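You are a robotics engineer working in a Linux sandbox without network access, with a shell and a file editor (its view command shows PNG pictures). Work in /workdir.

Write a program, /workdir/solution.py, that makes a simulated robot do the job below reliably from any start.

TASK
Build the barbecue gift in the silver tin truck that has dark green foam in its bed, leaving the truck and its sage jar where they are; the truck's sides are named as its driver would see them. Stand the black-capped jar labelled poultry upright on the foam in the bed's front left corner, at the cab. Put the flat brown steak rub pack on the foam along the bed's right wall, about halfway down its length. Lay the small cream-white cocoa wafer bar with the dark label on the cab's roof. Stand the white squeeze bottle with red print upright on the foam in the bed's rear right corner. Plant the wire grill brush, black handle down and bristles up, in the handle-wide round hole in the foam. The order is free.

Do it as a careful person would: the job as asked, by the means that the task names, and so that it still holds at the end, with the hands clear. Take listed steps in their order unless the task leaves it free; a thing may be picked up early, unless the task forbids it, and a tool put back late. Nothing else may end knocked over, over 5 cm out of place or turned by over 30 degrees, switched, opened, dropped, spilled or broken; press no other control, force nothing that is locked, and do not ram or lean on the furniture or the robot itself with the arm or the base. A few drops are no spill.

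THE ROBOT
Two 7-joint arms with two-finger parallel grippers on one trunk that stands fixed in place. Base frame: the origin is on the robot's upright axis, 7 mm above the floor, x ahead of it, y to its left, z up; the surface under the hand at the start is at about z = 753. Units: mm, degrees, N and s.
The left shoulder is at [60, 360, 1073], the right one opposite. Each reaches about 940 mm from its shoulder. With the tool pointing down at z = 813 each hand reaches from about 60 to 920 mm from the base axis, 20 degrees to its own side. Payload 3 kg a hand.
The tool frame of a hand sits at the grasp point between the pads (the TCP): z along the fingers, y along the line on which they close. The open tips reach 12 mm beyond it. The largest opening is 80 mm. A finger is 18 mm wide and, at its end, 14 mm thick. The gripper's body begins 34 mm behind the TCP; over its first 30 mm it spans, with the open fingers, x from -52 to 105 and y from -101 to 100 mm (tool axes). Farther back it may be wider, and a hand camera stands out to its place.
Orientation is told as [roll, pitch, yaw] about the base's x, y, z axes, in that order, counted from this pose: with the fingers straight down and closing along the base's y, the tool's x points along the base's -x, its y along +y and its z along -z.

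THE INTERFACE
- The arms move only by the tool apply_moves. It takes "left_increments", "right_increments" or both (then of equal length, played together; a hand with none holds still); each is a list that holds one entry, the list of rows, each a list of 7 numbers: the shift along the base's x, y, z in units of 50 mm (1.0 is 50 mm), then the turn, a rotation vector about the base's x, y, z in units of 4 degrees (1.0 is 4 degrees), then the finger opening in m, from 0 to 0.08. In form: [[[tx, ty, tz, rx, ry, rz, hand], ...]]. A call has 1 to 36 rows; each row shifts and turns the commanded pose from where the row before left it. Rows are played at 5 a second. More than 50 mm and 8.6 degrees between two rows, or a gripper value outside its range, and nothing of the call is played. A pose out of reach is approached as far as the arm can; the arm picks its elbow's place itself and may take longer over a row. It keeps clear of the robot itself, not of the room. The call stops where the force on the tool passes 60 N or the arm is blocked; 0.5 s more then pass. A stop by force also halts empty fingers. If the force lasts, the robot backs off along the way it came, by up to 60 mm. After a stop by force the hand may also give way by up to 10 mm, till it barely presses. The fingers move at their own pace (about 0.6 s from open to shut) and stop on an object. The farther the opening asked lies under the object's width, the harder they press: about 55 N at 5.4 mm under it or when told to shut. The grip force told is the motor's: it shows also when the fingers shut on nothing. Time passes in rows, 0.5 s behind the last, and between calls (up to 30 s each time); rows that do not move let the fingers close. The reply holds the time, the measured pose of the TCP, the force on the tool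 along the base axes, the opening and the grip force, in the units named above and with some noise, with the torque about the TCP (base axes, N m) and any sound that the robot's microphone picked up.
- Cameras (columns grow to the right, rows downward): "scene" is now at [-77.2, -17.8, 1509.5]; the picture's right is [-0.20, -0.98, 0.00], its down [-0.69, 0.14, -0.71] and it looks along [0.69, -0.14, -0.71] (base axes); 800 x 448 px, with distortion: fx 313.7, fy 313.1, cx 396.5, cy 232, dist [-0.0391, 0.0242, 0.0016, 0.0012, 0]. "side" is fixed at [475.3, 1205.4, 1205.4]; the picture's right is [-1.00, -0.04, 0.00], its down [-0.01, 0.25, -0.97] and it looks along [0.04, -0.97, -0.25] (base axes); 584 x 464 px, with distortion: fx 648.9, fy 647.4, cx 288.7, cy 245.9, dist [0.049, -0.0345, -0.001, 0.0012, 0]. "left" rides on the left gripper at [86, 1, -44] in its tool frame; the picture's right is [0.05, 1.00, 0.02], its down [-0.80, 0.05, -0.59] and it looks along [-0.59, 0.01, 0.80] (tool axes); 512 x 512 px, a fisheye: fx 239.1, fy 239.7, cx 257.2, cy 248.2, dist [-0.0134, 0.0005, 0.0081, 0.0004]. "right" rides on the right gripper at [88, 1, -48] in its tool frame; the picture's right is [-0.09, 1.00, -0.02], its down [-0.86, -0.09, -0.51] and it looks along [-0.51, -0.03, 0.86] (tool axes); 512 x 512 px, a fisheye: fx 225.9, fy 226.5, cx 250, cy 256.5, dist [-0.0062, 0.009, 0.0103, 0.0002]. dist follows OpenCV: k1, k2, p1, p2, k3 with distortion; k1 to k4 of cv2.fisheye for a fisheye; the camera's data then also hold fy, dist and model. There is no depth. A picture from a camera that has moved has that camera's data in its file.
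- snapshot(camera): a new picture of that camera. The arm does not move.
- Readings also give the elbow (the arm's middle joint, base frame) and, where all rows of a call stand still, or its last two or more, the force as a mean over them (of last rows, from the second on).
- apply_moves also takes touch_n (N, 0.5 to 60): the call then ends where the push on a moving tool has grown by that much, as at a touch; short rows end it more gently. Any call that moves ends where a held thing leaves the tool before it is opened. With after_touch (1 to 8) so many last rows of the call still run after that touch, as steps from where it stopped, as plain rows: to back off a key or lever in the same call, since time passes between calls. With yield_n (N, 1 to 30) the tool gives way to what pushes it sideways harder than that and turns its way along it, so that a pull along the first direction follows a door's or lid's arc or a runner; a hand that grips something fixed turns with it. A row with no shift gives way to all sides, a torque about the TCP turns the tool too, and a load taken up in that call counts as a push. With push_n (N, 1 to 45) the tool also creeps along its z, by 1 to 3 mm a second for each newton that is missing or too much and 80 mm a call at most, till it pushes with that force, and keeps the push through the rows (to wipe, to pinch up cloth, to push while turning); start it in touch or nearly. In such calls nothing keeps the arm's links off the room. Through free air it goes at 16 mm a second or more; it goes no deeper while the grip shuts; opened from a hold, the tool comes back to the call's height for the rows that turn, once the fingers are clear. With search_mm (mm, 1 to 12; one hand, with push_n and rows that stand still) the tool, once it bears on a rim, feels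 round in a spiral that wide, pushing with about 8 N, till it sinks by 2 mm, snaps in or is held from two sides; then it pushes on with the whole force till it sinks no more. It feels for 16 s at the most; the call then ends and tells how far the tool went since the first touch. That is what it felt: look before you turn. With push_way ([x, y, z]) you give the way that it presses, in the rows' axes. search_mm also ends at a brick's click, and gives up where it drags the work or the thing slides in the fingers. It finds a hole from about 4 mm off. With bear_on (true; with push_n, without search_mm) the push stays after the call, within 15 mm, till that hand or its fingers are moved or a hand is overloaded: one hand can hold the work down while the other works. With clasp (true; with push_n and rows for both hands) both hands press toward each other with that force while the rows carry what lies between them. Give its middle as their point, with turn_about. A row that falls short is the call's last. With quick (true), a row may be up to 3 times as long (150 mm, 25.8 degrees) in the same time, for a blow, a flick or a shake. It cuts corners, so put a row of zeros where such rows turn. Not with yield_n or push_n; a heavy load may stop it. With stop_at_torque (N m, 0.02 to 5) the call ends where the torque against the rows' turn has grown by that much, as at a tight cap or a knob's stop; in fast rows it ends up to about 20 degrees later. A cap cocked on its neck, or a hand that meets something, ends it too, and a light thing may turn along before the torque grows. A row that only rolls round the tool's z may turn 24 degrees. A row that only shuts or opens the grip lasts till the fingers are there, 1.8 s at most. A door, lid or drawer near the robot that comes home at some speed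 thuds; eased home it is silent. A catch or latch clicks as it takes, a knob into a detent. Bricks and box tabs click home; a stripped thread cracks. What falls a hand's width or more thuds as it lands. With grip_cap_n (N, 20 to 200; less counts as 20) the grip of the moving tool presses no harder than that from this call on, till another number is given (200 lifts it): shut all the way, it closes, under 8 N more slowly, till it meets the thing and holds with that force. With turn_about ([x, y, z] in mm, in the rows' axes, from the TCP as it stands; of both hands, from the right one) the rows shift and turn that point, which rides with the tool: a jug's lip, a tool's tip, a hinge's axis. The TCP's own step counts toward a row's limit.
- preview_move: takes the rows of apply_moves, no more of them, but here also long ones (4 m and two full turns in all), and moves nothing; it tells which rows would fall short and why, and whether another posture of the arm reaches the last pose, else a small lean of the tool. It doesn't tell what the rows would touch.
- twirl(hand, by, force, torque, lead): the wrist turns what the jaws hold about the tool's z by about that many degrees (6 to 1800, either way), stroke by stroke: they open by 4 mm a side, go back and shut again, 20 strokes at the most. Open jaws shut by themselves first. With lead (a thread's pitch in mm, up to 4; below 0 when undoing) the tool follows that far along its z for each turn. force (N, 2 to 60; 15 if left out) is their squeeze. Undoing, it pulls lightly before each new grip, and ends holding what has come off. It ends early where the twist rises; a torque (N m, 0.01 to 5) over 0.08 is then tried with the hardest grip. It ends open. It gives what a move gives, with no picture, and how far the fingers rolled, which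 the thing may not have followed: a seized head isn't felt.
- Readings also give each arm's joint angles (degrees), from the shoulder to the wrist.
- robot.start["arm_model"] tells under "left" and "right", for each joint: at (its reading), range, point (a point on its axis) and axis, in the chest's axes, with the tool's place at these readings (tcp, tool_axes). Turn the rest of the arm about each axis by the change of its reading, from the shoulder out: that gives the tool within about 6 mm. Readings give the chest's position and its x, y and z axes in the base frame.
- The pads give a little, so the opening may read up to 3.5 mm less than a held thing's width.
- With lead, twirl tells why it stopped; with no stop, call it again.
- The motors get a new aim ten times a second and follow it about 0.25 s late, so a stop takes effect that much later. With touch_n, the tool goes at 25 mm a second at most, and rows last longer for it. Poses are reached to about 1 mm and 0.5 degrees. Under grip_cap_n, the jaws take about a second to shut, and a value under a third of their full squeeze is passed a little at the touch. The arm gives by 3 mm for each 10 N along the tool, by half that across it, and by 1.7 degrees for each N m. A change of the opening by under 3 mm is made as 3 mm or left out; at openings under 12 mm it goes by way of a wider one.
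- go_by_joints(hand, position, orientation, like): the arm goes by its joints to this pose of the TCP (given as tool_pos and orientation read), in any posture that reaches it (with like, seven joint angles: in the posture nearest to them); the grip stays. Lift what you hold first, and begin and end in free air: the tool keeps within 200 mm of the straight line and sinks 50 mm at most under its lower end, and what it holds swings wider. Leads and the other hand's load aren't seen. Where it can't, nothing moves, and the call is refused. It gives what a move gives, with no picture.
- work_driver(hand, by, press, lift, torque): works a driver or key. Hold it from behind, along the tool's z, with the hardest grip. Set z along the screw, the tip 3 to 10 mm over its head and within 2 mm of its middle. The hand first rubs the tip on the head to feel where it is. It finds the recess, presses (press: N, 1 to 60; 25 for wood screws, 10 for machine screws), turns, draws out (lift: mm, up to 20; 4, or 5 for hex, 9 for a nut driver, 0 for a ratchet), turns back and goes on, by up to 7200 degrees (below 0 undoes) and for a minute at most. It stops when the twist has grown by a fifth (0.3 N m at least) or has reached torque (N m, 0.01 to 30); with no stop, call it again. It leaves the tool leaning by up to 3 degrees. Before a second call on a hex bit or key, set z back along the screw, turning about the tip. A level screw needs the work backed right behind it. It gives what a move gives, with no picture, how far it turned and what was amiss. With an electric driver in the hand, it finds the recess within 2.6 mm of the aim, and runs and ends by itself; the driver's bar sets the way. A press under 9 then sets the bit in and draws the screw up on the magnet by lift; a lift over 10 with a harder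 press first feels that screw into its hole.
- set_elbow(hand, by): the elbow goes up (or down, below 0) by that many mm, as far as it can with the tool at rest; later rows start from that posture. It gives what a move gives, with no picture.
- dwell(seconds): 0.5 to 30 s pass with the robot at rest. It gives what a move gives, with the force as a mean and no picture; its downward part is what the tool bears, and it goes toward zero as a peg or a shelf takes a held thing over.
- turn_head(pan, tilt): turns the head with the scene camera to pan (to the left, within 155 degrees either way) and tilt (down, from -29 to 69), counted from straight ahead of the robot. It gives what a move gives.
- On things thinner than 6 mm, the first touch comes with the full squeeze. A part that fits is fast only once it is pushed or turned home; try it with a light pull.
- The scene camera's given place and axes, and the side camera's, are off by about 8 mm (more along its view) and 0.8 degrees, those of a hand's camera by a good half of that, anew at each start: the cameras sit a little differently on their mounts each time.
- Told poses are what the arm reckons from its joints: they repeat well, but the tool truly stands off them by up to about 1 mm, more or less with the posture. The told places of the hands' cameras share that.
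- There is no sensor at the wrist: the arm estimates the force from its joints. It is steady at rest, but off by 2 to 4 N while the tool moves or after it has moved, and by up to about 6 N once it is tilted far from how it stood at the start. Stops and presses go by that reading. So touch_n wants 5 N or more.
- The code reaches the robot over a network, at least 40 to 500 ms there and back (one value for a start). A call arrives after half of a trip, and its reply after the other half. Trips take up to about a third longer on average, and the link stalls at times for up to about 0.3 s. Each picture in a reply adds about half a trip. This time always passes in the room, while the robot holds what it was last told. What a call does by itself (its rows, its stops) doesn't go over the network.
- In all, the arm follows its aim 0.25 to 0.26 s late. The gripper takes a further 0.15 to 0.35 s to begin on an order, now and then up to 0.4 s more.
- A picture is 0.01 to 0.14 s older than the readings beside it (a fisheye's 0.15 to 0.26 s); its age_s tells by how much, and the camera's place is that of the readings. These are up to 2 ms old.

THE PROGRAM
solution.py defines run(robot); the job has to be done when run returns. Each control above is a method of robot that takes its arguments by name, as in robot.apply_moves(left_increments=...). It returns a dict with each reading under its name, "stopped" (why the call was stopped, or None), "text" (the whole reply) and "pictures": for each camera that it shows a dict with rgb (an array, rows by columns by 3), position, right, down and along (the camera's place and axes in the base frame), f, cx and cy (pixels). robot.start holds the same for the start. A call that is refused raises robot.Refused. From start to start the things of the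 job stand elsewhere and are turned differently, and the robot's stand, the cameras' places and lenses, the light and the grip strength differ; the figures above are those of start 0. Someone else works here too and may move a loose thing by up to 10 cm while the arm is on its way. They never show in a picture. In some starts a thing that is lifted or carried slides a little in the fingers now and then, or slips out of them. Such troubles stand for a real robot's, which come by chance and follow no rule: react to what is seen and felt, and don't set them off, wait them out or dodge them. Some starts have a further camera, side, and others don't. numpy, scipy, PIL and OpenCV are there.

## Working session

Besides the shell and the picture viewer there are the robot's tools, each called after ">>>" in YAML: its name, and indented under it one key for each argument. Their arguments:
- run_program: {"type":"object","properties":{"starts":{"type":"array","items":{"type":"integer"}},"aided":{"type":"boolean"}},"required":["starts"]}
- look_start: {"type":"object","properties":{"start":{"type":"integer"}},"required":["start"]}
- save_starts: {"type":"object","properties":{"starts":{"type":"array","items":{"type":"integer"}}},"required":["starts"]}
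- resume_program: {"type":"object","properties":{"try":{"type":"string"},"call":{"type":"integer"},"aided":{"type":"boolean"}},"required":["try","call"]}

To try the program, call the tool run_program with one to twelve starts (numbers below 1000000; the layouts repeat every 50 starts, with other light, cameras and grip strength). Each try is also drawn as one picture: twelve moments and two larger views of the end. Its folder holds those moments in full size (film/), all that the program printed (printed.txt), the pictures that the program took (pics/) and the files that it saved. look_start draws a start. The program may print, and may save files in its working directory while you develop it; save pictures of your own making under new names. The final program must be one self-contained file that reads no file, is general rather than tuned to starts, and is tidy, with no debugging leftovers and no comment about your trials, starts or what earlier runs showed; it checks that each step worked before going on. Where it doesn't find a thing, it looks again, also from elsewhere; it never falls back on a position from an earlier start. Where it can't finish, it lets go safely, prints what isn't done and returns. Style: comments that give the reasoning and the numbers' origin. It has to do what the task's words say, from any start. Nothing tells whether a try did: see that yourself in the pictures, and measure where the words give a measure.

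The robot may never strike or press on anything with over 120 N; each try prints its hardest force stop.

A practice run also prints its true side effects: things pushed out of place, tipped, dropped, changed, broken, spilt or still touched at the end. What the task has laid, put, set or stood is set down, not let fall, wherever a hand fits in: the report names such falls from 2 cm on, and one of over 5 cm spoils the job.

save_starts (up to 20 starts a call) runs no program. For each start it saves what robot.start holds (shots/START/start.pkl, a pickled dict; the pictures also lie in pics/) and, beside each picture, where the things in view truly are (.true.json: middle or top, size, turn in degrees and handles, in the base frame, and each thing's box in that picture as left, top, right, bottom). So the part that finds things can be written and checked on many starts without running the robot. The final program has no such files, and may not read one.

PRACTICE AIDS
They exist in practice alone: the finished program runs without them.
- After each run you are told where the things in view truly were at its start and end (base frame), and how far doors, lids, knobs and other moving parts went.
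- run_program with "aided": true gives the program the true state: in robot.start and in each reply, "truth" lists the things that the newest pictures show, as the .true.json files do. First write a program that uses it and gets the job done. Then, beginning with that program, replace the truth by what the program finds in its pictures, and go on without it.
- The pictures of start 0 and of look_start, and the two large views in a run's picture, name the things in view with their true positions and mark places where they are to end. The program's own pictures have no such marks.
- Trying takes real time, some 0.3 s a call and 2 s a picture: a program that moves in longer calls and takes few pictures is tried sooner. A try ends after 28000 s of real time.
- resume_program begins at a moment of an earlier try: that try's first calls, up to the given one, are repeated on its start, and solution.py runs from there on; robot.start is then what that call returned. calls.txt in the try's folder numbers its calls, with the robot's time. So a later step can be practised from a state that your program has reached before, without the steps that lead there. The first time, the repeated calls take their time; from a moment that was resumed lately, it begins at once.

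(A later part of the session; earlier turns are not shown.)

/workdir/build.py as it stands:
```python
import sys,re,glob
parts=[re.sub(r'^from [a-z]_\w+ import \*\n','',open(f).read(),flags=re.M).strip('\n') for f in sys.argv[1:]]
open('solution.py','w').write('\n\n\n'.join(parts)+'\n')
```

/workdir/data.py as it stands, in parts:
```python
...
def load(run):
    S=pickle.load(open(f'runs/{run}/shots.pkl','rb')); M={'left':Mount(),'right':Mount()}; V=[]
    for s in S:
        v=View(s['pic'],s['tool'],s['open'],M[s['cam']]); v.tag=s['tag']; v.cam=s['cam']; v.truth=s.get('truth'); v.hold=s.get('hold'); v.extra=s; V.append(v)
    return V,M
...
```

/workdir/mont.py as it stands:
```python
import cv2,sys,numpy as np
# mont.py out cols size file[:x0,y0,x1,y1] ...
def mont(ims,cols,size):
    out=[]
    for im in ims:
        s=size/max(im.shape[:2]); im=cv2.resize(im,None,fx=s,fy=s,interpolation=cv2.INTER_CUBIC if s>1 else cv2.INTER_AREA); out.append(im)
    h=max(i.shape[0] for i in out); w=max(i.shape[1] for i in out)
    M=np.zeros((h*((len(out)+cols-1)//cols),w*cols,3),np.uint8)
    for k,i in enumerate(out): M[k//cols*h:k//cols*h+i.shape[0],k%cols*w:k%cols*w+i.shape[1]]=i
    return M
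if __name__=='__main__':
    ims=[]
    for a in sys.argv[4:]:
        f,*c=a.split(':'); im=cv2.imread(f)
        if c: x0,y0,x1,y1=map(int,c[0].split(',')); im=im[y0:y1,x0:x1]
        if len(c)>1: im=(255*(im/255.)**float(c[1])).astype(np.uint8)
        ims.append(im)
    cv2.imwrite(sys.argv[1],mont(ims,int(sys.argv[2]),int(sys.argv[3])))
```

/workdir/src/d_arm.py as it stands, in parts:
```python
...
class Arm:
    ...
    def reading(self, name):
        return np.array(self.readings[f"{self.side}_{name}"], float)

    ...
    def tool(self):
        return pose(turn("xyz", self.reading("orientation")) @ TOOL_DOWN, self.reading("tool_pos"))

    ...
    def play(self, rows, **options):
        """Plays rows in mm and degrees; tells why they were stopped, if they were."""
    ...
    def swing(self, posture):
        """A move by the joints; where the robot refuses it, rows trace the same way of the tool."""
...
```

View /workdir/runs/010_start0/film.png

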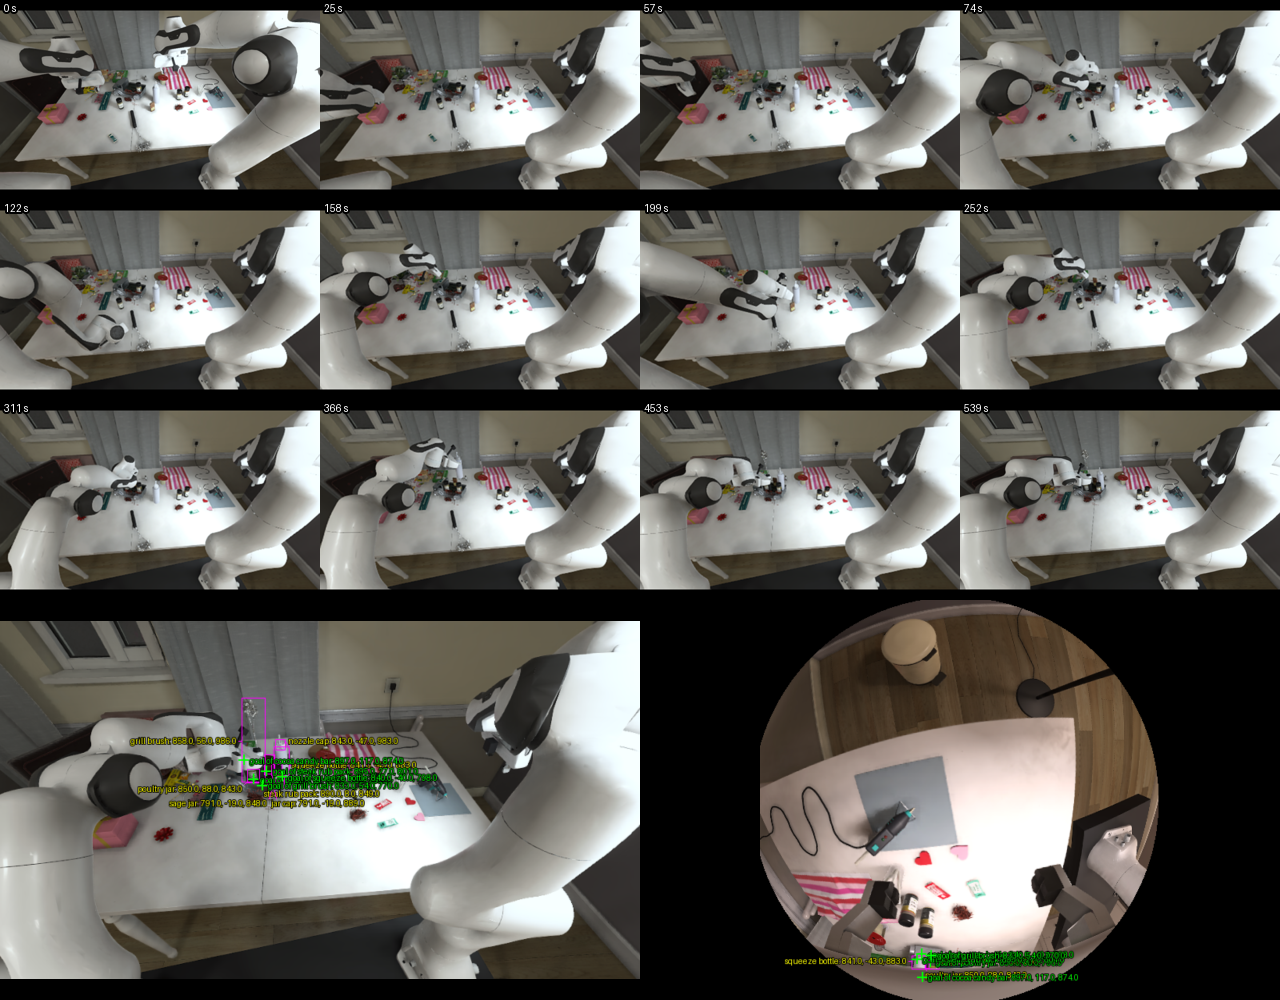

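```bash
cd /workdir && awk '$1>404 && $1<447' runs/010_start0/log.txt | cut -c1-190; echo; awk '$1>100' runs/010_start1/log.txt | grep -n -B14 -A3 SETBACK | cut -c1-190; echo;  grep -B14 -A3 'SETBACK it slipped' runs/010_start2/log.txt | cut -c1-190
```

```text
 404.6    . l swing [444.7  46.8 926.3] [ 48   2  -9 144 -29  25  71] F [ 0.6 -0.3 -0.8] o 62.4 0.0  
 405.6   look 50 pick_up grill brush
 405.6   sightings grill brush 1 [(0.73, [536.0, 57.0, 766.0])]
 405.6  follow grill brush True err [ 3.6  2.3 -0.4] yaw -0.1
 407.4    . l swing [445.5  47.2 826.2] [ 50  18 -13 142 -43  12  86] F [0.8 0.3 0.3] o 62.4 0.1  
 408.4   look 51 pick_up grill brush
 408.4   sightings grill brush 1 []
 408.4  follow grill brush True err [ 4.2  3.  -0.4] yaw 0.3
 409.5    . l slide [450.4  48.8 826.5] [ 49  18 -12 142 -42  11  84] F [-0.9 -0.2 -0.7] o 62.4 0.1  
 412.7    . l feel [466.9  49.1 769.6] [ 51  29 -17 136 -46   5  89] F [-0.1  0.5  0.8] o 62.4 0.0  
 414.4    . l fingers [467.1  49.6 769.5] [ 51  29 -17 136 -46   5  89] F [-0.2  1.1  0.7] o 24.9 55.1  
 416.0    . l slide [467.1  49.9 814.7] [ 48  21 -12 139 -42  11  83] F [-0.3  0.4 -1.4] o 24.9 55.3  inhand [ 29.  -26.8  -5.1] tilt 91
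 417.1   look 52 check_hold grill brush
 419.1    . l swing [ 466.1   49.9 1004.3] [ 44  -6  -4 139 -22  37  62] F [-0.1 -0.9 -1.5] o 24.9 54.9  inhand [ 28.1 -26.8  -5.4] tilt 91
 420.4    . l swing [ 579.9   53.  1003.7] [ 39   9  -8 122  -7  38  77] F [-0.5 -0.5 -0.5] o 24.9 55.1  inhand [ 28.8 -26.9  -4.5] tilt 83
 421.8    . l swing [ 663.3   54.2 1003.5] [ 35  19 -10 109  22  37  79] F [ 0.8  0.6 -1.6] o 24.9 54.8  inhand [ 29.4 -26.5  -2.4] tilt 65
 423.4    . l swing [ 741.7   45.8 1004.3] [25 29 -4 97 59 35 74] F [ 1.1  1.5 -3.6] o 24.9 54.9  inhand [ 29.9 -26.2  -2.2] tilt 36
 425.1    . l swing [ 828.7   55.  1042.6] [13 39  6 82 98 38 62] F [ 2.8  3.6 -8.8] o 24.9 55.2  inhand [ 30.2 -25.3  -1.7] tilt 2
 426.1   look 53 check_hold grill brush
 430.4    . l feel [829.   55.3 956.7] [ 12  46   7  81 104  38  52] F [ 3.3  4.3 -6.8] o 24.9 54.9  inhand [ 30.  -26.2  -1.7] tilt 3
 431.4   look 54 check_hold grill brush
 432.3    . l slide [828.   55.5 956.4] [ 12  46   7  81 103  39  53] F [ 4.7  3.7 -7.2] o 24.9 55.0  inhand [ 29.7 -25.8  -1.7] tilt 3
 433.1    . l slide [828.   55.5 956.3] [ 12  46   7  81 104  39  52] F [ 4.5  3.7 -7.4] o 24.9 54.7  inhand [ 29.5 -26.2  -1.6] tilt 3
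 433.8    . l slide [829.3  55.4 955.7] [ 12  46   7  81 104  38  52] F [ 4.2  3.4 -6.9] o 24.9 55.0  inhand [ 30.  -25.9  -1.8] tilt 3
 434.6    . l slide [828.2  55.5 956.9] [ 12  46   7  81 104  38  52] F [ 4.1  3.1 -7. ] o 24.9 55.3  inhand [ 29.9 -25.9  -1.6] tilt 3
 437.5    . l feel [828.2  55.5 945.8] [ 11  47   8  80 105  38  50] F [ 3.8  4.2 -6.8] o 24.9 54.9 stopped in row 12 (left hand): inhand [ 30.  -26.   -1.6] tilt 3
 438.3    . l slide [827.5  55.5 955.8] [ 12  46   8  81 103  39  52] F [ 3.6  4.5 -7.8] o 24.9 54.7  inhand [ 30.2 -26.4  -1.7] tilt 3
 439.0    . l slide [826.8  56.2 957.5] [ 11  46   8  81 104  38  51] F [ 3.6  4.4 -8.6] o 24.9 55.7  inhand [ 30.1 -25.6  -2.2] tilt 3
 439.8    . l slide [826.4  55.2 955.6] [ 11  46   8  81 104  38  51] F [ 3.8  4.  -8. ] o 24.9 55.5  inhand [ 30.1 -25.9  -2. ] tilt 3
 440.5    . l slide [826.5  56.1 956.8] [ 11  46   8  81 103  39  52] F [ 3.9  3.9 -8.8] o 24.9 54.6  inhand [ 30.3 -26.1  -1.2] tilt 3
 441.3    . l slide [826.6  55.  956.8] [ 12  46   8  81 103  39  52] F [ 4.1  3.7 -8.7] o 24.9 55.2  inhand [ 30.1 -25.2  -1.9] tilt 3
 443.9    . l feel [826.8  55.3 945.7] [ 11  47   8  81 104  39  50] F [ 4.3  3.9 -6. ] o 24.9 55.7 stopped in row 10 (left hand): inhand [ 29.9 -25.6  -2.3] tilt 3
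 444.7    . l slide [826.6  55.3 955.9] [ 11  46   8  81 103  39  52] F [ 3.5  3.3 -7.8] o 24.9 55.2  inhand [ 29.7 -25.8  -2.2] tilt 3
 445.4    . l slide [830.4  55.8 956.5] [ 11  47   8  80 103  38  53] F [ 3.1  3.  -7.1] o 24.9 55.0  inhand [ 30.5 -25.4  -1.8] tilt 3

48- 211.0   look 20 pick_up steak rub pack
49- 211.0   sightings steak rub pack 1 [(0.72, [316.0, -326.0, 813.0])]
50- 211.0  follow steak rub pack True err [ 1.1 -0.1  0.2] yaw 5.4
51- 213.3    . l swing [ 336.8 -311.9  897. ] [62 43  0 82 30 57 75] F [-0.4  0.7 -0.8] o 76.3 0.1  
52- 214.7   look 21 pick_up steak rub pack
53- 214.7   sightings steak rub pack 1 [(0.4, [318.0, -331.0, 813.0])]
54- 214.7  follow steak rub pack True err [1.1 0.8 0.2] yaw 3.6
55- 216.6    . l slide [ 337.5 -312.3  896.9] [62 42  0 83 30 56 77] F [0.2 0.9 0.4] o 76.3 0.1  
56- 220.1    . l feel [ 316.5 -324.8  842.1] [65 48  0 82 32 52 76] F [-0.2  2.6  1. ] o 76.3 0.0  
57- 224.1    . l fingers [ 316.7 -324.7  842.2] [65 48  0 82 32 52 76] F [-0.2  2.5  0.8] o 40.3 17.0  
58- 226.0    . l slide [ 316.8 -324.4  887.1] [65 44  0 83 31 55 78] F [-1.4  0.5 -1.5] o 40.3 17.2  inhand [-10.1  -0.5  27.4] tilt 0
59- 227.3   look 22 check_hold steak rub pack
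60- 229.6    . l swing [ 316.7 -324.3 1077.5] [64 32 -1 74 27 73 87] F [-0.6 -0.9 -0.7] o 40.3 16.6  inhand [-10.3  -0.5  27.7] tilt 0
61- 231.4    . l swing [ 368.4 -313.5 1076.1] [62 36 -1 67 19 76 67] F [1.7 0.8 0.6] o 31.2 0.1 stopped (left hand): the held  inhand [ -6.3 131.1 291.4] tilt 87
62: 231.4 SETBACK it slipped out of the fingers
63- 233.6    TRUE MOVE steak rub pack [-10.  -2. -10.] tilt 90
64- 233.6    . l fingers [ 366.7 -314.1 1076.4] [61 36  0 67 19 76 67] F [-0.4  0.2  0.4] o 76.6 0.1  
65- 235.5    . l slide [ 380.1 -305.3 1123.5] [60 36  0 60 18 83 68] F [-0.6  0.5 -0.3] o 76.6 0.1  

 175.2   look 20 pick_up steak rub pack
 175.2   sightings steak rub pack 1 [(0.48, [422.0, -191.0, 803.0])]
 175.2  follow steak rub pack True err [-0.8  0.2  0.4] yaw 0.9
 177.5    . l swing [ 399.4 -188.4  886.6] [ 49  27  11 114 -50  32 -90] F [-0.6 -2.5 -1.1] o 75.5 0.1  
 178.6   look 21 pick_up steak rub pack
 178.6   sightings steak rub pack 1 [(0.54, [422.0, -191.0, 803.0])]
 178.6  follow steak rub pack True err [-2.1  0.   0.4] yaw 0.0
 179.8    . l slide [ 396.6 -187.5  887.5] [ 49  26  11 115 -50  32 -89] F [-0.3 -2.4 -1.5] o 75.5 0.0  
 183.0    . l feel [ 421.5 -191.   832.1] [ 50  35   8 110 -54  28 -86] F [ 0.2 -2.6 -0.8] o 75.5 0.0  
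 185.8    . l fingers [ 421.3 -191.1  832.2] [ 50  35   8 110 -54  28 -86] F [ 0.2 -2.5 -0.8] o 40.0 19.8  
 187.4    . l slide [ 421.  -190.9  878. ] [ 48  30  11 111 -50  32 -91] F [-1.  -1.9 -2.5] o 40.0 19.7  inhand [-10.5  -0.2  27.1] tilt 0
 188.4   look 22 check_hold steak rub pack
 190.9    . l swing [ 419.9 -191.6 1136.7] [  42   10   21  102  -28   57 -114] F [-0.7 -1.5 -2.2] o 40.0 20.7  inhand [-10.2   0.2  26.9] tilt 0
 192.1    . l swing [ 484.1 -186.  1138.8] [  39   16   20   94  -27   59 -121] F [ 3.5 -1.4 -2.4] o 22.7 0.2 stopped (left hand): the held  inhand [-111.8    4.6  361.9] tilt 90
 192.1 SETBACK it slipped out of the fingers
 194.6    . l fingers [ 479.4 -187.3 1141.4] [  39   15   20   94  -27   58 -121] F [-0.1 -1.8 -0.1] o 76.2 0.1  
 196.2    . l slide [ 459.4 -184.2 1187.4] [  39   12   21   92  -25   64 -122] F [ 0.2 -1.9 -1.7] o 76.2 0.0  
 199.2    . l swing [ 479.9 -141.  1080.1] [ 36  18  13  94   6  67 -28] F [ 1.1  0.8 -0.9] o 76.2 0.1  
```

```bash
cd /workdir && grep -v '   \. ' runs/010_start2/log.txt | awk '$1>190' | grep -v '  look ' | cut -c1-170 | head -70; grep -v '   \. ' runs/010_start1/log.txt | awk '$1>230' | grep -v '  look '| cut -c1-200 | head -8; sed -n '95,112p' runs/010_start2/calls.txt | cut -c1-200
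```

```text
 192.1 SETBACK it slipped out of the fingers
 212.7   NOWAY left [ 321. -235. 1020.] 0 [147.]
 222.7   sightings steak rub pack 3 [(0.35, [528.0, -181.0, 803.0]), (0.3, [483.0, -182.0, 803.0]), (0.27, [546.0, -177.0, 761.0])]
 277.1   sightings steak rub pack 7 [(0.7, [525.0, -190.0, 761.0])]
 277.1 DELIVER steak rub pack
 277.1   transfer left steak rub pack inf None 0.0s
 277.1   transfer left steak rub pack 1.5 (np.float64(0.5), np.float64(0.0), 'tilt', 25, 'az', -90) 0.2s
 277.1   transfer left steak rub pack 1.1 (np.float64(0.0), np.float64(0.0), 'tilt', 25, 'az', -90) 0.1s
 277.1   transfer left steak rub pack 1.1 (np.float64(0.0), np.float64(0.0), 'tilt', 25, 'az', -90) 0.1s
 277.1   transfer left steak rub pack 1.4 (np.float64(0.1), np.float64(0.1), 'tilt', 25, 'az', -90) 0.2s
 277.1   transfer left steak rub pack 0.9 (np.float64(0.0), np.float64(0.0), 'tilt', 25, 'az', -90) 0.1s
 277.1   transfer left steak rub pack 1.1 (np.float64(0.0), np.float64(0.0), 'tilt', 25, 'az', -90) 0.2s
 277.1   transfer left steak rub pack 1.2 (np.float64(0.1), np.float64(0.0), 'tilt', 25, 'az', -90) 0.2s
 277.1   transfer left steak rub pack 1.1 (np.float64(0.0), np.float64(0.0), 'tilt', 25, 'az', -90) 0.1s
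 277.1   transfer left steak rub pack inf None 0.0s
 277.1   transfer left steak rub pack inf None 0.0s
 277.1   transfer left steak rub pack inf None 0.0s
 277.1   transfer left steak rub pack inf None 0.0s
 277.1   transfer left steak rub pack inf None 0.0s
 277.1   transfer left steak rub pack inf None 0.0s
 277.1   transfer left steak rub pack inf None 0.0s
 277.1   transfer left steak rub pack inf None 0.0s
 277.1   transfer right steak rub pack inf None 0.0s
 277.1   transfer right steak rub pack inf None 0.0s
 277.1   transfer right steak rub pack inf None 0.0s
 277.1   transfer right steak rub pack inf None 0.0s
 277.1   transfer right steak rub pack inf None 0.0s
 277.1   transfer right steak rub pack inf None 0.0s
 277.1   transfer right steak rub pack inf None 0.0s
 277.1   transfer right steak rub pack inf None 0.0s
 277.1 SETBACK no grip reaches it
 311.6   sightings steak rub pack 3 [(0.31, [542.0, -194.0, 803.0]), (0.22, [483.0, -183.0, 803.0]), (0.21, [542.0, -189.0, 761.0])]
 360.9   sightings steak rub pack 7 [(0.73, [525.0, -190.0, 761.0])]
 360.9 DELIVER steak rub pack
 360.9   transfer left steak rub pack inf None 0.0s
 360.9   transfer left steak rub pack 1.5 (np.float64(0.5), np.float64(0.0), 'tilt', 25, 'az', -90) 0.2s
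 360.9   transfer left steak rub pack 1.1 (np.float64(0.0), np.float64(0.0), 'tilt', 25, 'az', -90) 0.1s
 360.9   transfer left steak rub pack 1.1 (np.float64(0.0), np.float64(0.0), 'tilt', 25, 'az', -90) 0.1s
 360.9   transfer left steak rub pack 1.4 (np.float64(0.1), np.float64(0.1), 'tilt', 25, 'az', -90) 0.2s
 360.9   transfer left steak rub pack 0.9 (np.float64(0.0), np.float64(0.0), 'tilt', 25, 'az', -90) 0.1s
 360.9   transfer left steak rub pack 1.1 (np.float64(0.0), np.float64(0.0), 'tilt', 25, 'az', -90) 0.2s
 360.9   transfer left steak rub pack 1.2 (np.float64(0.1), np.float64(0.0), 'tilt', 25, 'az', -90) 0.2s
 360.9   transfer left steak rub pack 1.1 (np.float64(0.0), np.float64(0.0), 'tilt', 25, 'az', -90) 0.1s
 360.9   transfer left steak rub pack inf None 0.0s
 360.9   transfer left steak rub pack inf None 0.0s
 360.9   transfer left steak rub pack inf None 0.0s
 360.9   transfer left steak rub pack inf None 0.0s
 360.9   transfer left steak rub pack inf None 0.0s
 360.9   transfer left steak rub pack inf None 0.0s
 360.9   transfer left steak rub pack inf None 0.0s
 360.9   transfer left steak rub pack inf None 0.0s
 360.9   transfer right steak rub pack inf None 0.0s
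 360.9   transfer right steak rub pack inf None 0.0s
 360.9   transfer right steak rub pack inf None 0.0s
 360.9   transfer right steak rub pack inf None 0.0s
 360.9   transfer right steak rub pack inf None 0.0s
 360.9   transfer right steak rub pack inf None 0.0s
 360.9   transfer right steak rub pack inf None 0.0s
 360.9   transfer right steak rub pack inf None 0.0s
 360.9 SETBACK no grip reaches it
 393.8   sightings steak rub pack 3 [(0.3, [537.0, -190.0, 761.0]), (0.3, [545.0, -183.0, 803.0]), (0.23, [483.0, -185.0, 803.0])]
 444.0   sightings steak rub pack 7 [(0.72, [525.0, -190.0, 761.0])]
 444.0 DELIVER steak rub pack
 444.0   transfer left steak rub pack inf None 0.0s
 444.0   transfer left steak rub pack 1.5 (np.float64(0.5), np.float64(0.0), 'tilt', 25, 'az', -90) 0.3s
 444.0   transfer left steak rub pack 1.1 (np.float64(0.0), np.float64(0.0), 'tilt', 25, 'az', -90) 0.1s
 444.0   transfer left steak rub pack 1.1 (np.float64(0.0), np.float64(0.0), 'tilt', 25, 'az', -90) 0.1s
 444.0   transfer left steak rub pack 1.4 (np.float64(0.1), np.float64(0.1), 'tilt', 25, 'az', -90) 0.2s
 444.0   transfer left steak rub pack 0.9 (np.float64(0.0), np.float64(0.0), 'tilt', 25, 'az', -90) 0.1s
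 444.0   transfer left steak rub pack 1.1 (np.float64(0.0), np.float64(0.0), 'tilt', 25, 'az', -90) 0.2s
 231.4 SETBACK it slipped out of the fingers
 233.6    TRUE MOVE steak rub pack [-10.  -2. -10.] tilt 90
 249.4   NOWAY left [ 208. -345. 1030.] 0 [150.]
 260.9   sightings steak rub pack 3 [(0.3, [272.0, -262.0, 813.0]), (0.25, [282.0, -221.0, 813.0])]
 326.7   sightings steak rub pack 7 [(0.37, [486.0, 269.0, 813.0]), (0.27, [75.0, 435.0, 813.0]), (0.23, [283.0, -263.0, 771.0])]
 326.7 Traceback (most recent call last):
  File "solution.py", line 1420, in run
    self.deliver(thing)
95 172.0 s go_by_joints
96 173.2 s go_by_joints
97 174.1 s go_by_joints
98 175.2 s dwell
99 175.3 s snapshot
100 177.5 s go_by_joints
101 178.6 s dwell
102 178.7 s snapshot
103 179.8 s apply_moves
104 183.0 s apply_moves
105 185.8 s apply_moves
106 187.4 s apply_moves
107 188.4 s dwell
108 188.5 s snapshot
109 190.9 s go_by_joints
110 192.1 s go_by_joints
111 194.6 s apply_moves
112 196.2 s apply_moves
```

View /workdir/runs/010_start2/film.png

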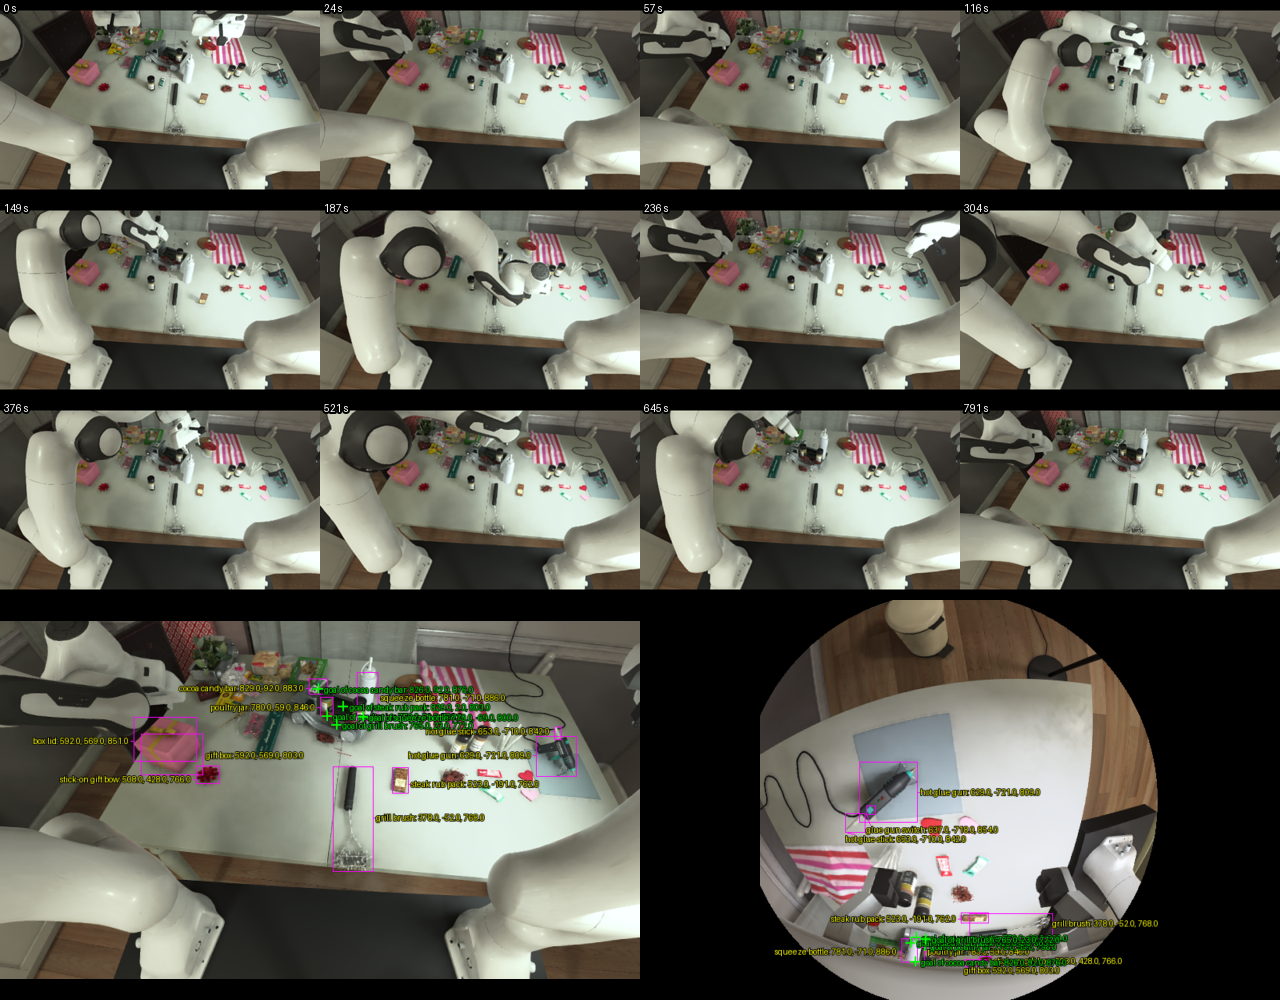

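```bash
cd /workdir && for r in runs/00[2-6]_*; do echo == $r; grep -h -i -B3 -A1 'held thing\|the held' $r/log.txt $r/printed.txt 2>/dev/null | cut -c1-220 | head -8; done; grep -n 'squeeze\|grip_cap' aided.py | head
```

```text
== runs/002_start0
== runs/003_start0
== runs/004_start0
== runs/005_start1
== runs/006_start0
== runs/006_start2
 at [ 0.  -0.2  0.5]
 slide 102.6 [-0.7 -0.3 -0.1] [ 51.  35.   6. 110. -52.  28. -88.] [ 0.1 -2.3 -1.6] None  
 shut inhand [-11.1  -0.3  25.6] tilt 0 open 40.0 F 19.7
 slide 107.0 [-0.2  0.1 -0.4] [ 50.  30.   9. 111. -49.  31. -92.] [ 0.6 -2.9 -2. ] stopped in row 5 (left hand): the held thing left the tool; the commanded pose is now the measured one inhand [-31.6   0.2  65.4] tilt 0
SETBACK steak rub pack lift t: 107.0
--
chest position: [-0.1, -0.2, 1073.1]
chest axes: [[1.0, 0.0, 0.0], [0.0, 1.0, 0.0], [0.0, 0.0, 1.0]]
== runs/006_start3
== runs/006_start4
== runs/006_start5
 at [-0.  -0.3 -0.1]
 slide 239.7 [-0.1  0.9  0.3] [ 38.  28.  -1. 134. -69.   7.  93.] [ 0.3 -0.2 -0.6] None  
 shut inhand [ 24.9 -26.7  -3.4] tilt 91 open 25.3 F 29.9
 slide 243.2 [-0.1 -0.7  0. ] [ 31.  21.   7. 138. -56.  12.  80.] [-0.3  1.2 -1.6] stopped in row 5 (left hand): the held thing left the tool; the commanded pose is now the measured one inhand [ 34.6 -26.7  40.3] tilt 9
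SETBACK grill brush lift t: 243.2
--
chest position: [-0.1, 0.1, 1073.0]
chest axes: [[1.0, -0.0001, 0.0002], [0.0001, 1.0, -0.0001], [-0.0002, 0.0001, 1.0]]
== runs/006_start6
82:        a.fingers(0,grip_cap_n=t.squeeze)
```

```bash
cd /workdir && grep 'TRUE MOVE' runs/010_start*/log.txt | cut -c1-150;  awk '$1>640' runs/010_start2/log.txt | grep -v 'swing' | cut -c1-190 | head -50; grep -B12 -A2 'SETBACK' runs/010_start3/log.txt | cut -c1-190; head -20 runs/006_start2/log.txt | cut -c1-200
```

```text
runs/010_start0/log.txt: 379.9    TRUE MOVE squeeze bottle [ 2. -3. -1.] tilt 2
runs/010_start1/log.txt: 173.2    TRUE MOVE cocoa candy bar [ 0. -2. -1.] tilt 0
runs/010_start1/log.txt: 173.2    TRUE MOVE tin gift truck [-1. -3.  0.] tilt 0
runs/010_start1/log.txt: 233.6    TRUE MOVE steak rub pack [-10.  -2. -10.] tilt 90
runs/010_start2/log.txt: 124.1    TRUE MOVE cocoa candy bar [1. 2. 0.] tilt 0
runs/010_start2/log.txt: 146.9    TRUE MOVE cocoa candy bar [-1. -2.  0.] tilt 0
runs/010_start2/log.txt: 146.9    TRUE MOVE tin gift truck [-1. -2.  0.] tilt 0
runs/010_start2/log.txt: 618.0    TRUE MOVE squeeze bottle [ 1. -2.  0.] tilt 1
runs/010_start3/log.txt: 155.4    TRUE MOVE tin gift truck [-1. -2.  0.] tilt 0
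runs/010_start3/log.txt: 341.7    TRUE MOVE squeeze bottle [ 1. -2.  0.] tilt 2
 641.5    . l slide [760.3 -16.2 966.7] [18 40  8 88 87 36 64] F [ 2.5 -1.5 -3.2] o 66.9 0.1  
 642.6   look 77 put_down squeeze bottle
 645.9   look 78 look_into_truck squeeze bottle
 654.6   look 79 look_into_truck squeeze bottle
 654.6  track True err [ 0.2 -0.2  0.4] yaw 0.2
 654.6 DELIVER grill brush
 654.6   transfer left grill brush 3.4 (np.float64(1.6), np.float64(0.2), 'tilt', 78, 'az', -120) 0.4s
 656.7    . l fingers [ 679.1   22.1 1020.4] [  46   20  -19  112  -34   16 -125] F [ 0.5 -3.  -0.5] o 62.1 0.1  
 659.8   look 80 pick_up grill brush
 659.8   sightings grill brush 1 [(0.51, [485.0, -24.0, 768.0])]
 659.8 SETBACK it is no longer in sight
 661.4    . l fingers [555.8 -22.  928.6] [  23   25   11  106   18   54 -164] F [ 1.9  1.3 -0.9] o 62.1 0.0  
 663.0    . l slide [566.8  -9.8 975.6] [  21   22   11  104   17   60 -163] F [ 1.2  0.2 -1.1] o 62.1 0.1  
 671.7   look 81 search grill brush
 679.0   look 82 search grill brush
 683.7   look 83 search grill brush
 683.7   sightings grill brush 3 [(0.64, [474.0, -32.0, 768.0])]
 683.7 DELIVER grill brush
 683.7   transfer left grill brush 3.4 (np.float64(1.5), np.float64(0.2), 'tilt', 78, 'az', -120) 0.4s
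 686.3    . l fingers [ 385.1  -97.8 1020.5] [ 84  11 -19 116 -37  67 -60] F [-1.7 -5.1  0.8] o 62.1 0.1  
 691.4   look 84 pick_up grill brush
 691.4   sightings grill brush 1 [(0.51, [487.0, -24.0, 768.0])]
 691.4 SETBACK it is no longer in sight
 693.0    . l fingers [556.3 -21.4 928.1] [  20   26   15  106   16   53 -162] F [ 0.7  0.9 -1.6] o 62.1 0.1  
 694.6    . l slide [567.5  -9.8 976. ] [  18   22   15  104   16   60 -162] F [ 0.4  0.7 -0.6] o 62.1 0.0  
 703.4   look 85 search grill brush
 710.7   look 86 search grill brush
 715.2   look 87 search grill brush
 715.2   sightings grill brush 3 [(0.64, [474.0, -32.0, 768.0])]
 715.2 DELIVER grill brush
 715.2   transfer left grill brush 3.4 (np.float64(1.6), np.float64(0.2), 'tilt', 78, 'az', -120) 0.4s
 718.0    . l fingers [ 385.7  -97.6 1020.2] [ 84  11 -20 116 -37  67 -60] F [-1.5 -2.8  0.6] o 62.1 0.0  
 723.0   look 88 pick_up grill brush
 723.0   sightings grill brush 1 [(0.34, [486.0, -18.0, 768.0])]
 723.0  follow grill brush True err [-1.9 -0.4  0.4] yaw -0.3
 725.7   look 89 pick_up grill brush
 725.7   sightings grill brush 1 [(0.36, [487.0, -28.0, 768.0])]
 725.7  follow grill brush True err [-3.8 -0.8  0.4] yaw -0.2
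 727.1    . l slide [553.1 -23.1 828.4] [  20   36   15  108   16   42 -165] F [ 1.6  1.  -1.1] o 62.1 0.1  
 730.2    . l feel [540.5 -36.7 780.4] [  22   41   15  107   14   38 -164] F [ 0.6 -0.5 -0.7] o 62.1 0.0 stopped in row 12 (left hand): 
 730.2 SETBACK the fingers met something
 731.4    . l fingers [540.5 -36.4 780.4] [  22   41   16  107   14   38 -164] F [ 0.8 -3.   1.3] o 61.4 0.1  
 733.0    . l slide [551.9 -23.4 827. ] [  19   36   16  108   14   42 -164] F [ 1.4  1.1 -1. ] o 62.1 0.0  
 741.7   look 90 search grill brush
 749.0   look 91 search grill brush
 753.6   look 92 search grill brush
 753.6   sightings grill brush 3 [(0.63, [474.0, -32.0, 768.0])]
 753.6 DELIVER grill brush
 753.6   transfer left grill brush 3.4 (np.float64(1.6), np.float64(0.2), 'tilt', 78, 'az', -120) 0.4s
 756.3    . l fingers [ 381.7  -97.8 1020.4] [ 84  10 -20 116 -37  67 -60] F [-0.5 -3.4 -0.2] o 62.1 0.0  
 361.4   sightings grill brush 1 [(0.41, [497.0, 60.0, 771.0])]
 361.4  follow grill brush True err [-2.8 -1.4  0.1] yaw -0.1
 362.9    . l swing [553.1  76.3 831.6] [  18   30   10  113    8   51 -144] F [0.5 0.4 0.7] o 61.9 0.0  
 364.0   look 45 pick_up grill brush
 364.0   sightings grill brush 1 [(0.54, [483.0, 56.0, 771.0])]
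 364.0  follow grill brush True err [-4.7 -2.6  0.1] yaw -0.1
 365.2    . l slide [550.8  74.4 832.9] [  18   30   10  113    8   50 -144] F [ 1.1 -0.3  0.5] o 61.9 0.0  
 368.4    . l feel [534.   70.2 773.6] [  18   36   10  115    8   43 -144] F [0.3 0.2 0.9] o 61.9 0.1  
 370.2    . l fingers [534.1  70.4 773.5] [  18   36   10  115    8   43 -144] F [0.3 0.2 1. ] o 24.4 26.2  
 371.8    . l slide [533.7  71.  819.2] [  18   30   11  116    8   48 -143] F [-0.1 -0.5 -0.3] o 24.4 25.8  inhand [-149.7   24.7   52.5] tilt 92
 372.9   look 46 check_hold grill brush
 372.9   NOWAY left [ 765.  122. 1048.] 16 [78.]
 372.9 SETBACK no clear way for the arm
 372.9 Traceback (most recent call last):
  File "solution.py", line 1420, in run
 swing 3.0 [  9.   1.  -2. 120. -22.  64. -72.] 1.0 None 
 at [-0.2 -0.4 -0.6]
 swing 5.8 [ 25. -25. -17. 136. -39.  66. -86.] 0.5 None 
 swing 7.2 [  42.  -51.  -32.  152.  -56.   68. -100.] 2.1 None 
 swing 8.7 [  58.  -77.  -48.  168.  -73.   71. -114.] 3.6 None 
 at [ 0.1  0.1 -0.2]
 swing 11.7 [  25.  -58.  -40.  151.  -46.   75. -117.] 0.4 None 
 swing 13.4 [  -6.  -42.  -33.  134.  -22.   83. -119.] 0.3 None 
 at [-0.8  0.5 -0.3]
 swing 15.1 [ 8. 24.  7. 87. -3. 75.  6.] 0.1 None 
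 at [ 0.2 -0.4  0.2]
 swing 18.5 [ 40.  46.  -3.  51. -18.  99. -53.] 1.5 None 
 at [-0.1 -0.2  0.2]
 swing 21.4 [ 41.  25.  -1.  81. -25.  82. -65.] 2.0 None 
 swing 23.0 [ 44.   4.   0. 112. -31.  65. -77.] 4.3 None 
 swing 24.7 [ 46. -17.   1. 143. -38.  48. -89.] 0.3 None 
 at [-0.7 -0.5 -0.5]
 swing 27.7 [  41.  -37.  -25.  153.  -46.   43. -125.] 1.1 None 
 swing 29.3 [  37.  -56.  -51.  163.  -55.   38. -161.] 1.1 None 
 at [-0.4  0.3 -0.4]
```

```bash
cd /workdir && cat > x_t.py <<'E'
def run(robot):
    arm=Arm(robot,'left',dict(robot.start)); arm.asked_opening=0.0
    arm.play(np.zeros((3,6)),grip_cap_n=45); print(arm.opening,arm.reading('grasp_force'))
    for q in ([42,10,21,102,-28,57,-114],[33,28,18,78,-25,63,-135]):
        try: arm.swing(np.array(q,float))
        except Setback as e: print(e)
        print(arm.tool[:3,3],arm.opening,arm.reading('grasp_force'))
    print([l for l in arm.readings['text'].split('\n') if 'sound' in l or 'thud' in l])
E
python3 build.py src/[a-f]_*.py x_t.py
```

```text
(no output)
```

>>> resume_program:
  try: "010_start2"
  call: 108

```text
start 2: the program ran to its end; ended at 193 s after 3 calls; force stops 0; side effects: steak rub was dropped, not set down; steak rub pack was let fall 8 cm into its place; picture: runs/011_start2/film.png
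truly, at the start (base frame, mm): poultry jar middle [519.0, 117.0, 802.0], turned -99.0 degrees; truck bed's front left corner top [781.0, 61.0, 798.0], turned 65.0 degrees; steak rub pack middle [424.0, -191.0, 803.0], turned -99.0 degrees; truck bed's right side top [830.0, 4.0, 803.0], turned 65.0 degrees; cocoa candy bar middle [573.0, 54.0, 762.0], turned 168.0 degrees; gift truck roof top [827.0, 94.0, 876.0], turned 65.0 degrees; squeeze bottle middle [597.0, -108.0, 841.0], turned 75.0 degrees; truck bed's rear right corner top [781.0, -66.0, 800.0], turned 65.0 degrees; grill brush middle [378.0, -52.0, 768.0], turned -94.0 degrees; round foam hole top [767.0, 26.0, 772.0], turned 65.0 degrees; nozzle tip cap middle [597.0, -108.0, 965.0], turned 75.0 degrees; cap tether middle [590.0, -89.0, 940.0]; nozzle cap middle [597.0, -108.0, 941.0], turned 75.0 degrees; jar cap middle [519.0, 117.0, 844.0], turned -99.0 degrees; jar cap middle [730.0, -49.0, 892.0], turned -117.0 degrees; nougat multipack middle [716.0, 257.0, 764.0], turned -4.0 degrees
truly, at the end (base frame, mm): poultry jar middle [519.0, 117.0, 802.0], turned -99.0 degrees; truck bed's front left corner top [780.0, 59.0, 798.0], turned 65.0 degrees; steak rub pack middle [528.0, -199.0, 776.0], turned -122.0 degrees; truck bed's right side top [829.0, 2.0, 803.0], turned 65.0 degrees; cocoa candy bar middle [829.0, 92.0, 883.0], turned -25.0 degrees; gift truck roof top [826.0, 92.0, 876.0], turned 65.0 degrees; squeeze bottle middle [597.0, -108.0, 841.0], turned 75.0 degrees; truck bed's rear right corner top [780.0, -69.0, 800.0], turned 65.0 degrees; grill brush middle [378.0, -52.0, 768.0], turned -94.0 degrees; round foam hole top [766.0, 24.0, 772.0], turned 65.0 degrees; nozzle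 tip cap middle [597.0, -108.0, 965.0], turned 75.0 degrees; cap tether middle [590.0, -89.0, 940.0]; nozzle cap middle [597.0, -108.0, 941.0], turned 75.0 degrees; glue gun switch middle [637.0, -718.0, 854.0], slid to 0.0 (shut 0.0, open 9.0); hot glue stick middle [653.0, -710.0, 842.0], turned 52.0 degrees; hot glue gun middle [629.0, -721.0, 809.0], turned 25.0 degrees
truly, parts that move: glue gun trigger turns from 0 (shut) to 26 (open) degrees: -0 at the start, -0 to -0 on the way, -0 at the end; gift truck front left wheel turns from 0 (shut) to 360 (open) degrees: -0 at the start, -5.6 to -0 on the way, -5.6 at the end; gift truck rear left wheel turns from 0 (shut) to 360 (open) degrees: -0 at the start, -0 to -0 on the way, -0 at the end; glue gun switch slides from 0 (shut) to 9 (open) mm: 0 at the start, 0 to 0 on the way, 0 at the end
40.0 32.9
[ 415.7 -192.  1133.4] 40.0 32.7
stopped (left hand): the held thing left the tool; the commanded pose is now the measured one
[ 481.9 -190.1 1135.5] 0.0 25.6
['heard: thud']
```

```bash
cd /workdir
python3 - <<'E'
import pickle,cv2,numpy as np
from mont import mont
ims=[]
for r,idx in (('010_start1',[23,24,25]),('010_start2',[23,24,25])):
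    S=pickle.load(open(f'runs/{r}/shots.pkl','rb'))
    for i in idx: ims.append((255*(S[i]['pic']['rgb'][:,:,::-1]/255.)**0.8).astype(np.uint8).copy()); print(S[i]['tag'])
cv2.imwrite('v/a.png',mont(ims,3,512))
E
```

```text
search steak rub pack
search steak rub pack
search steak rub pack
search steak rub pack
search steak rub pack
search steak rub pack
```

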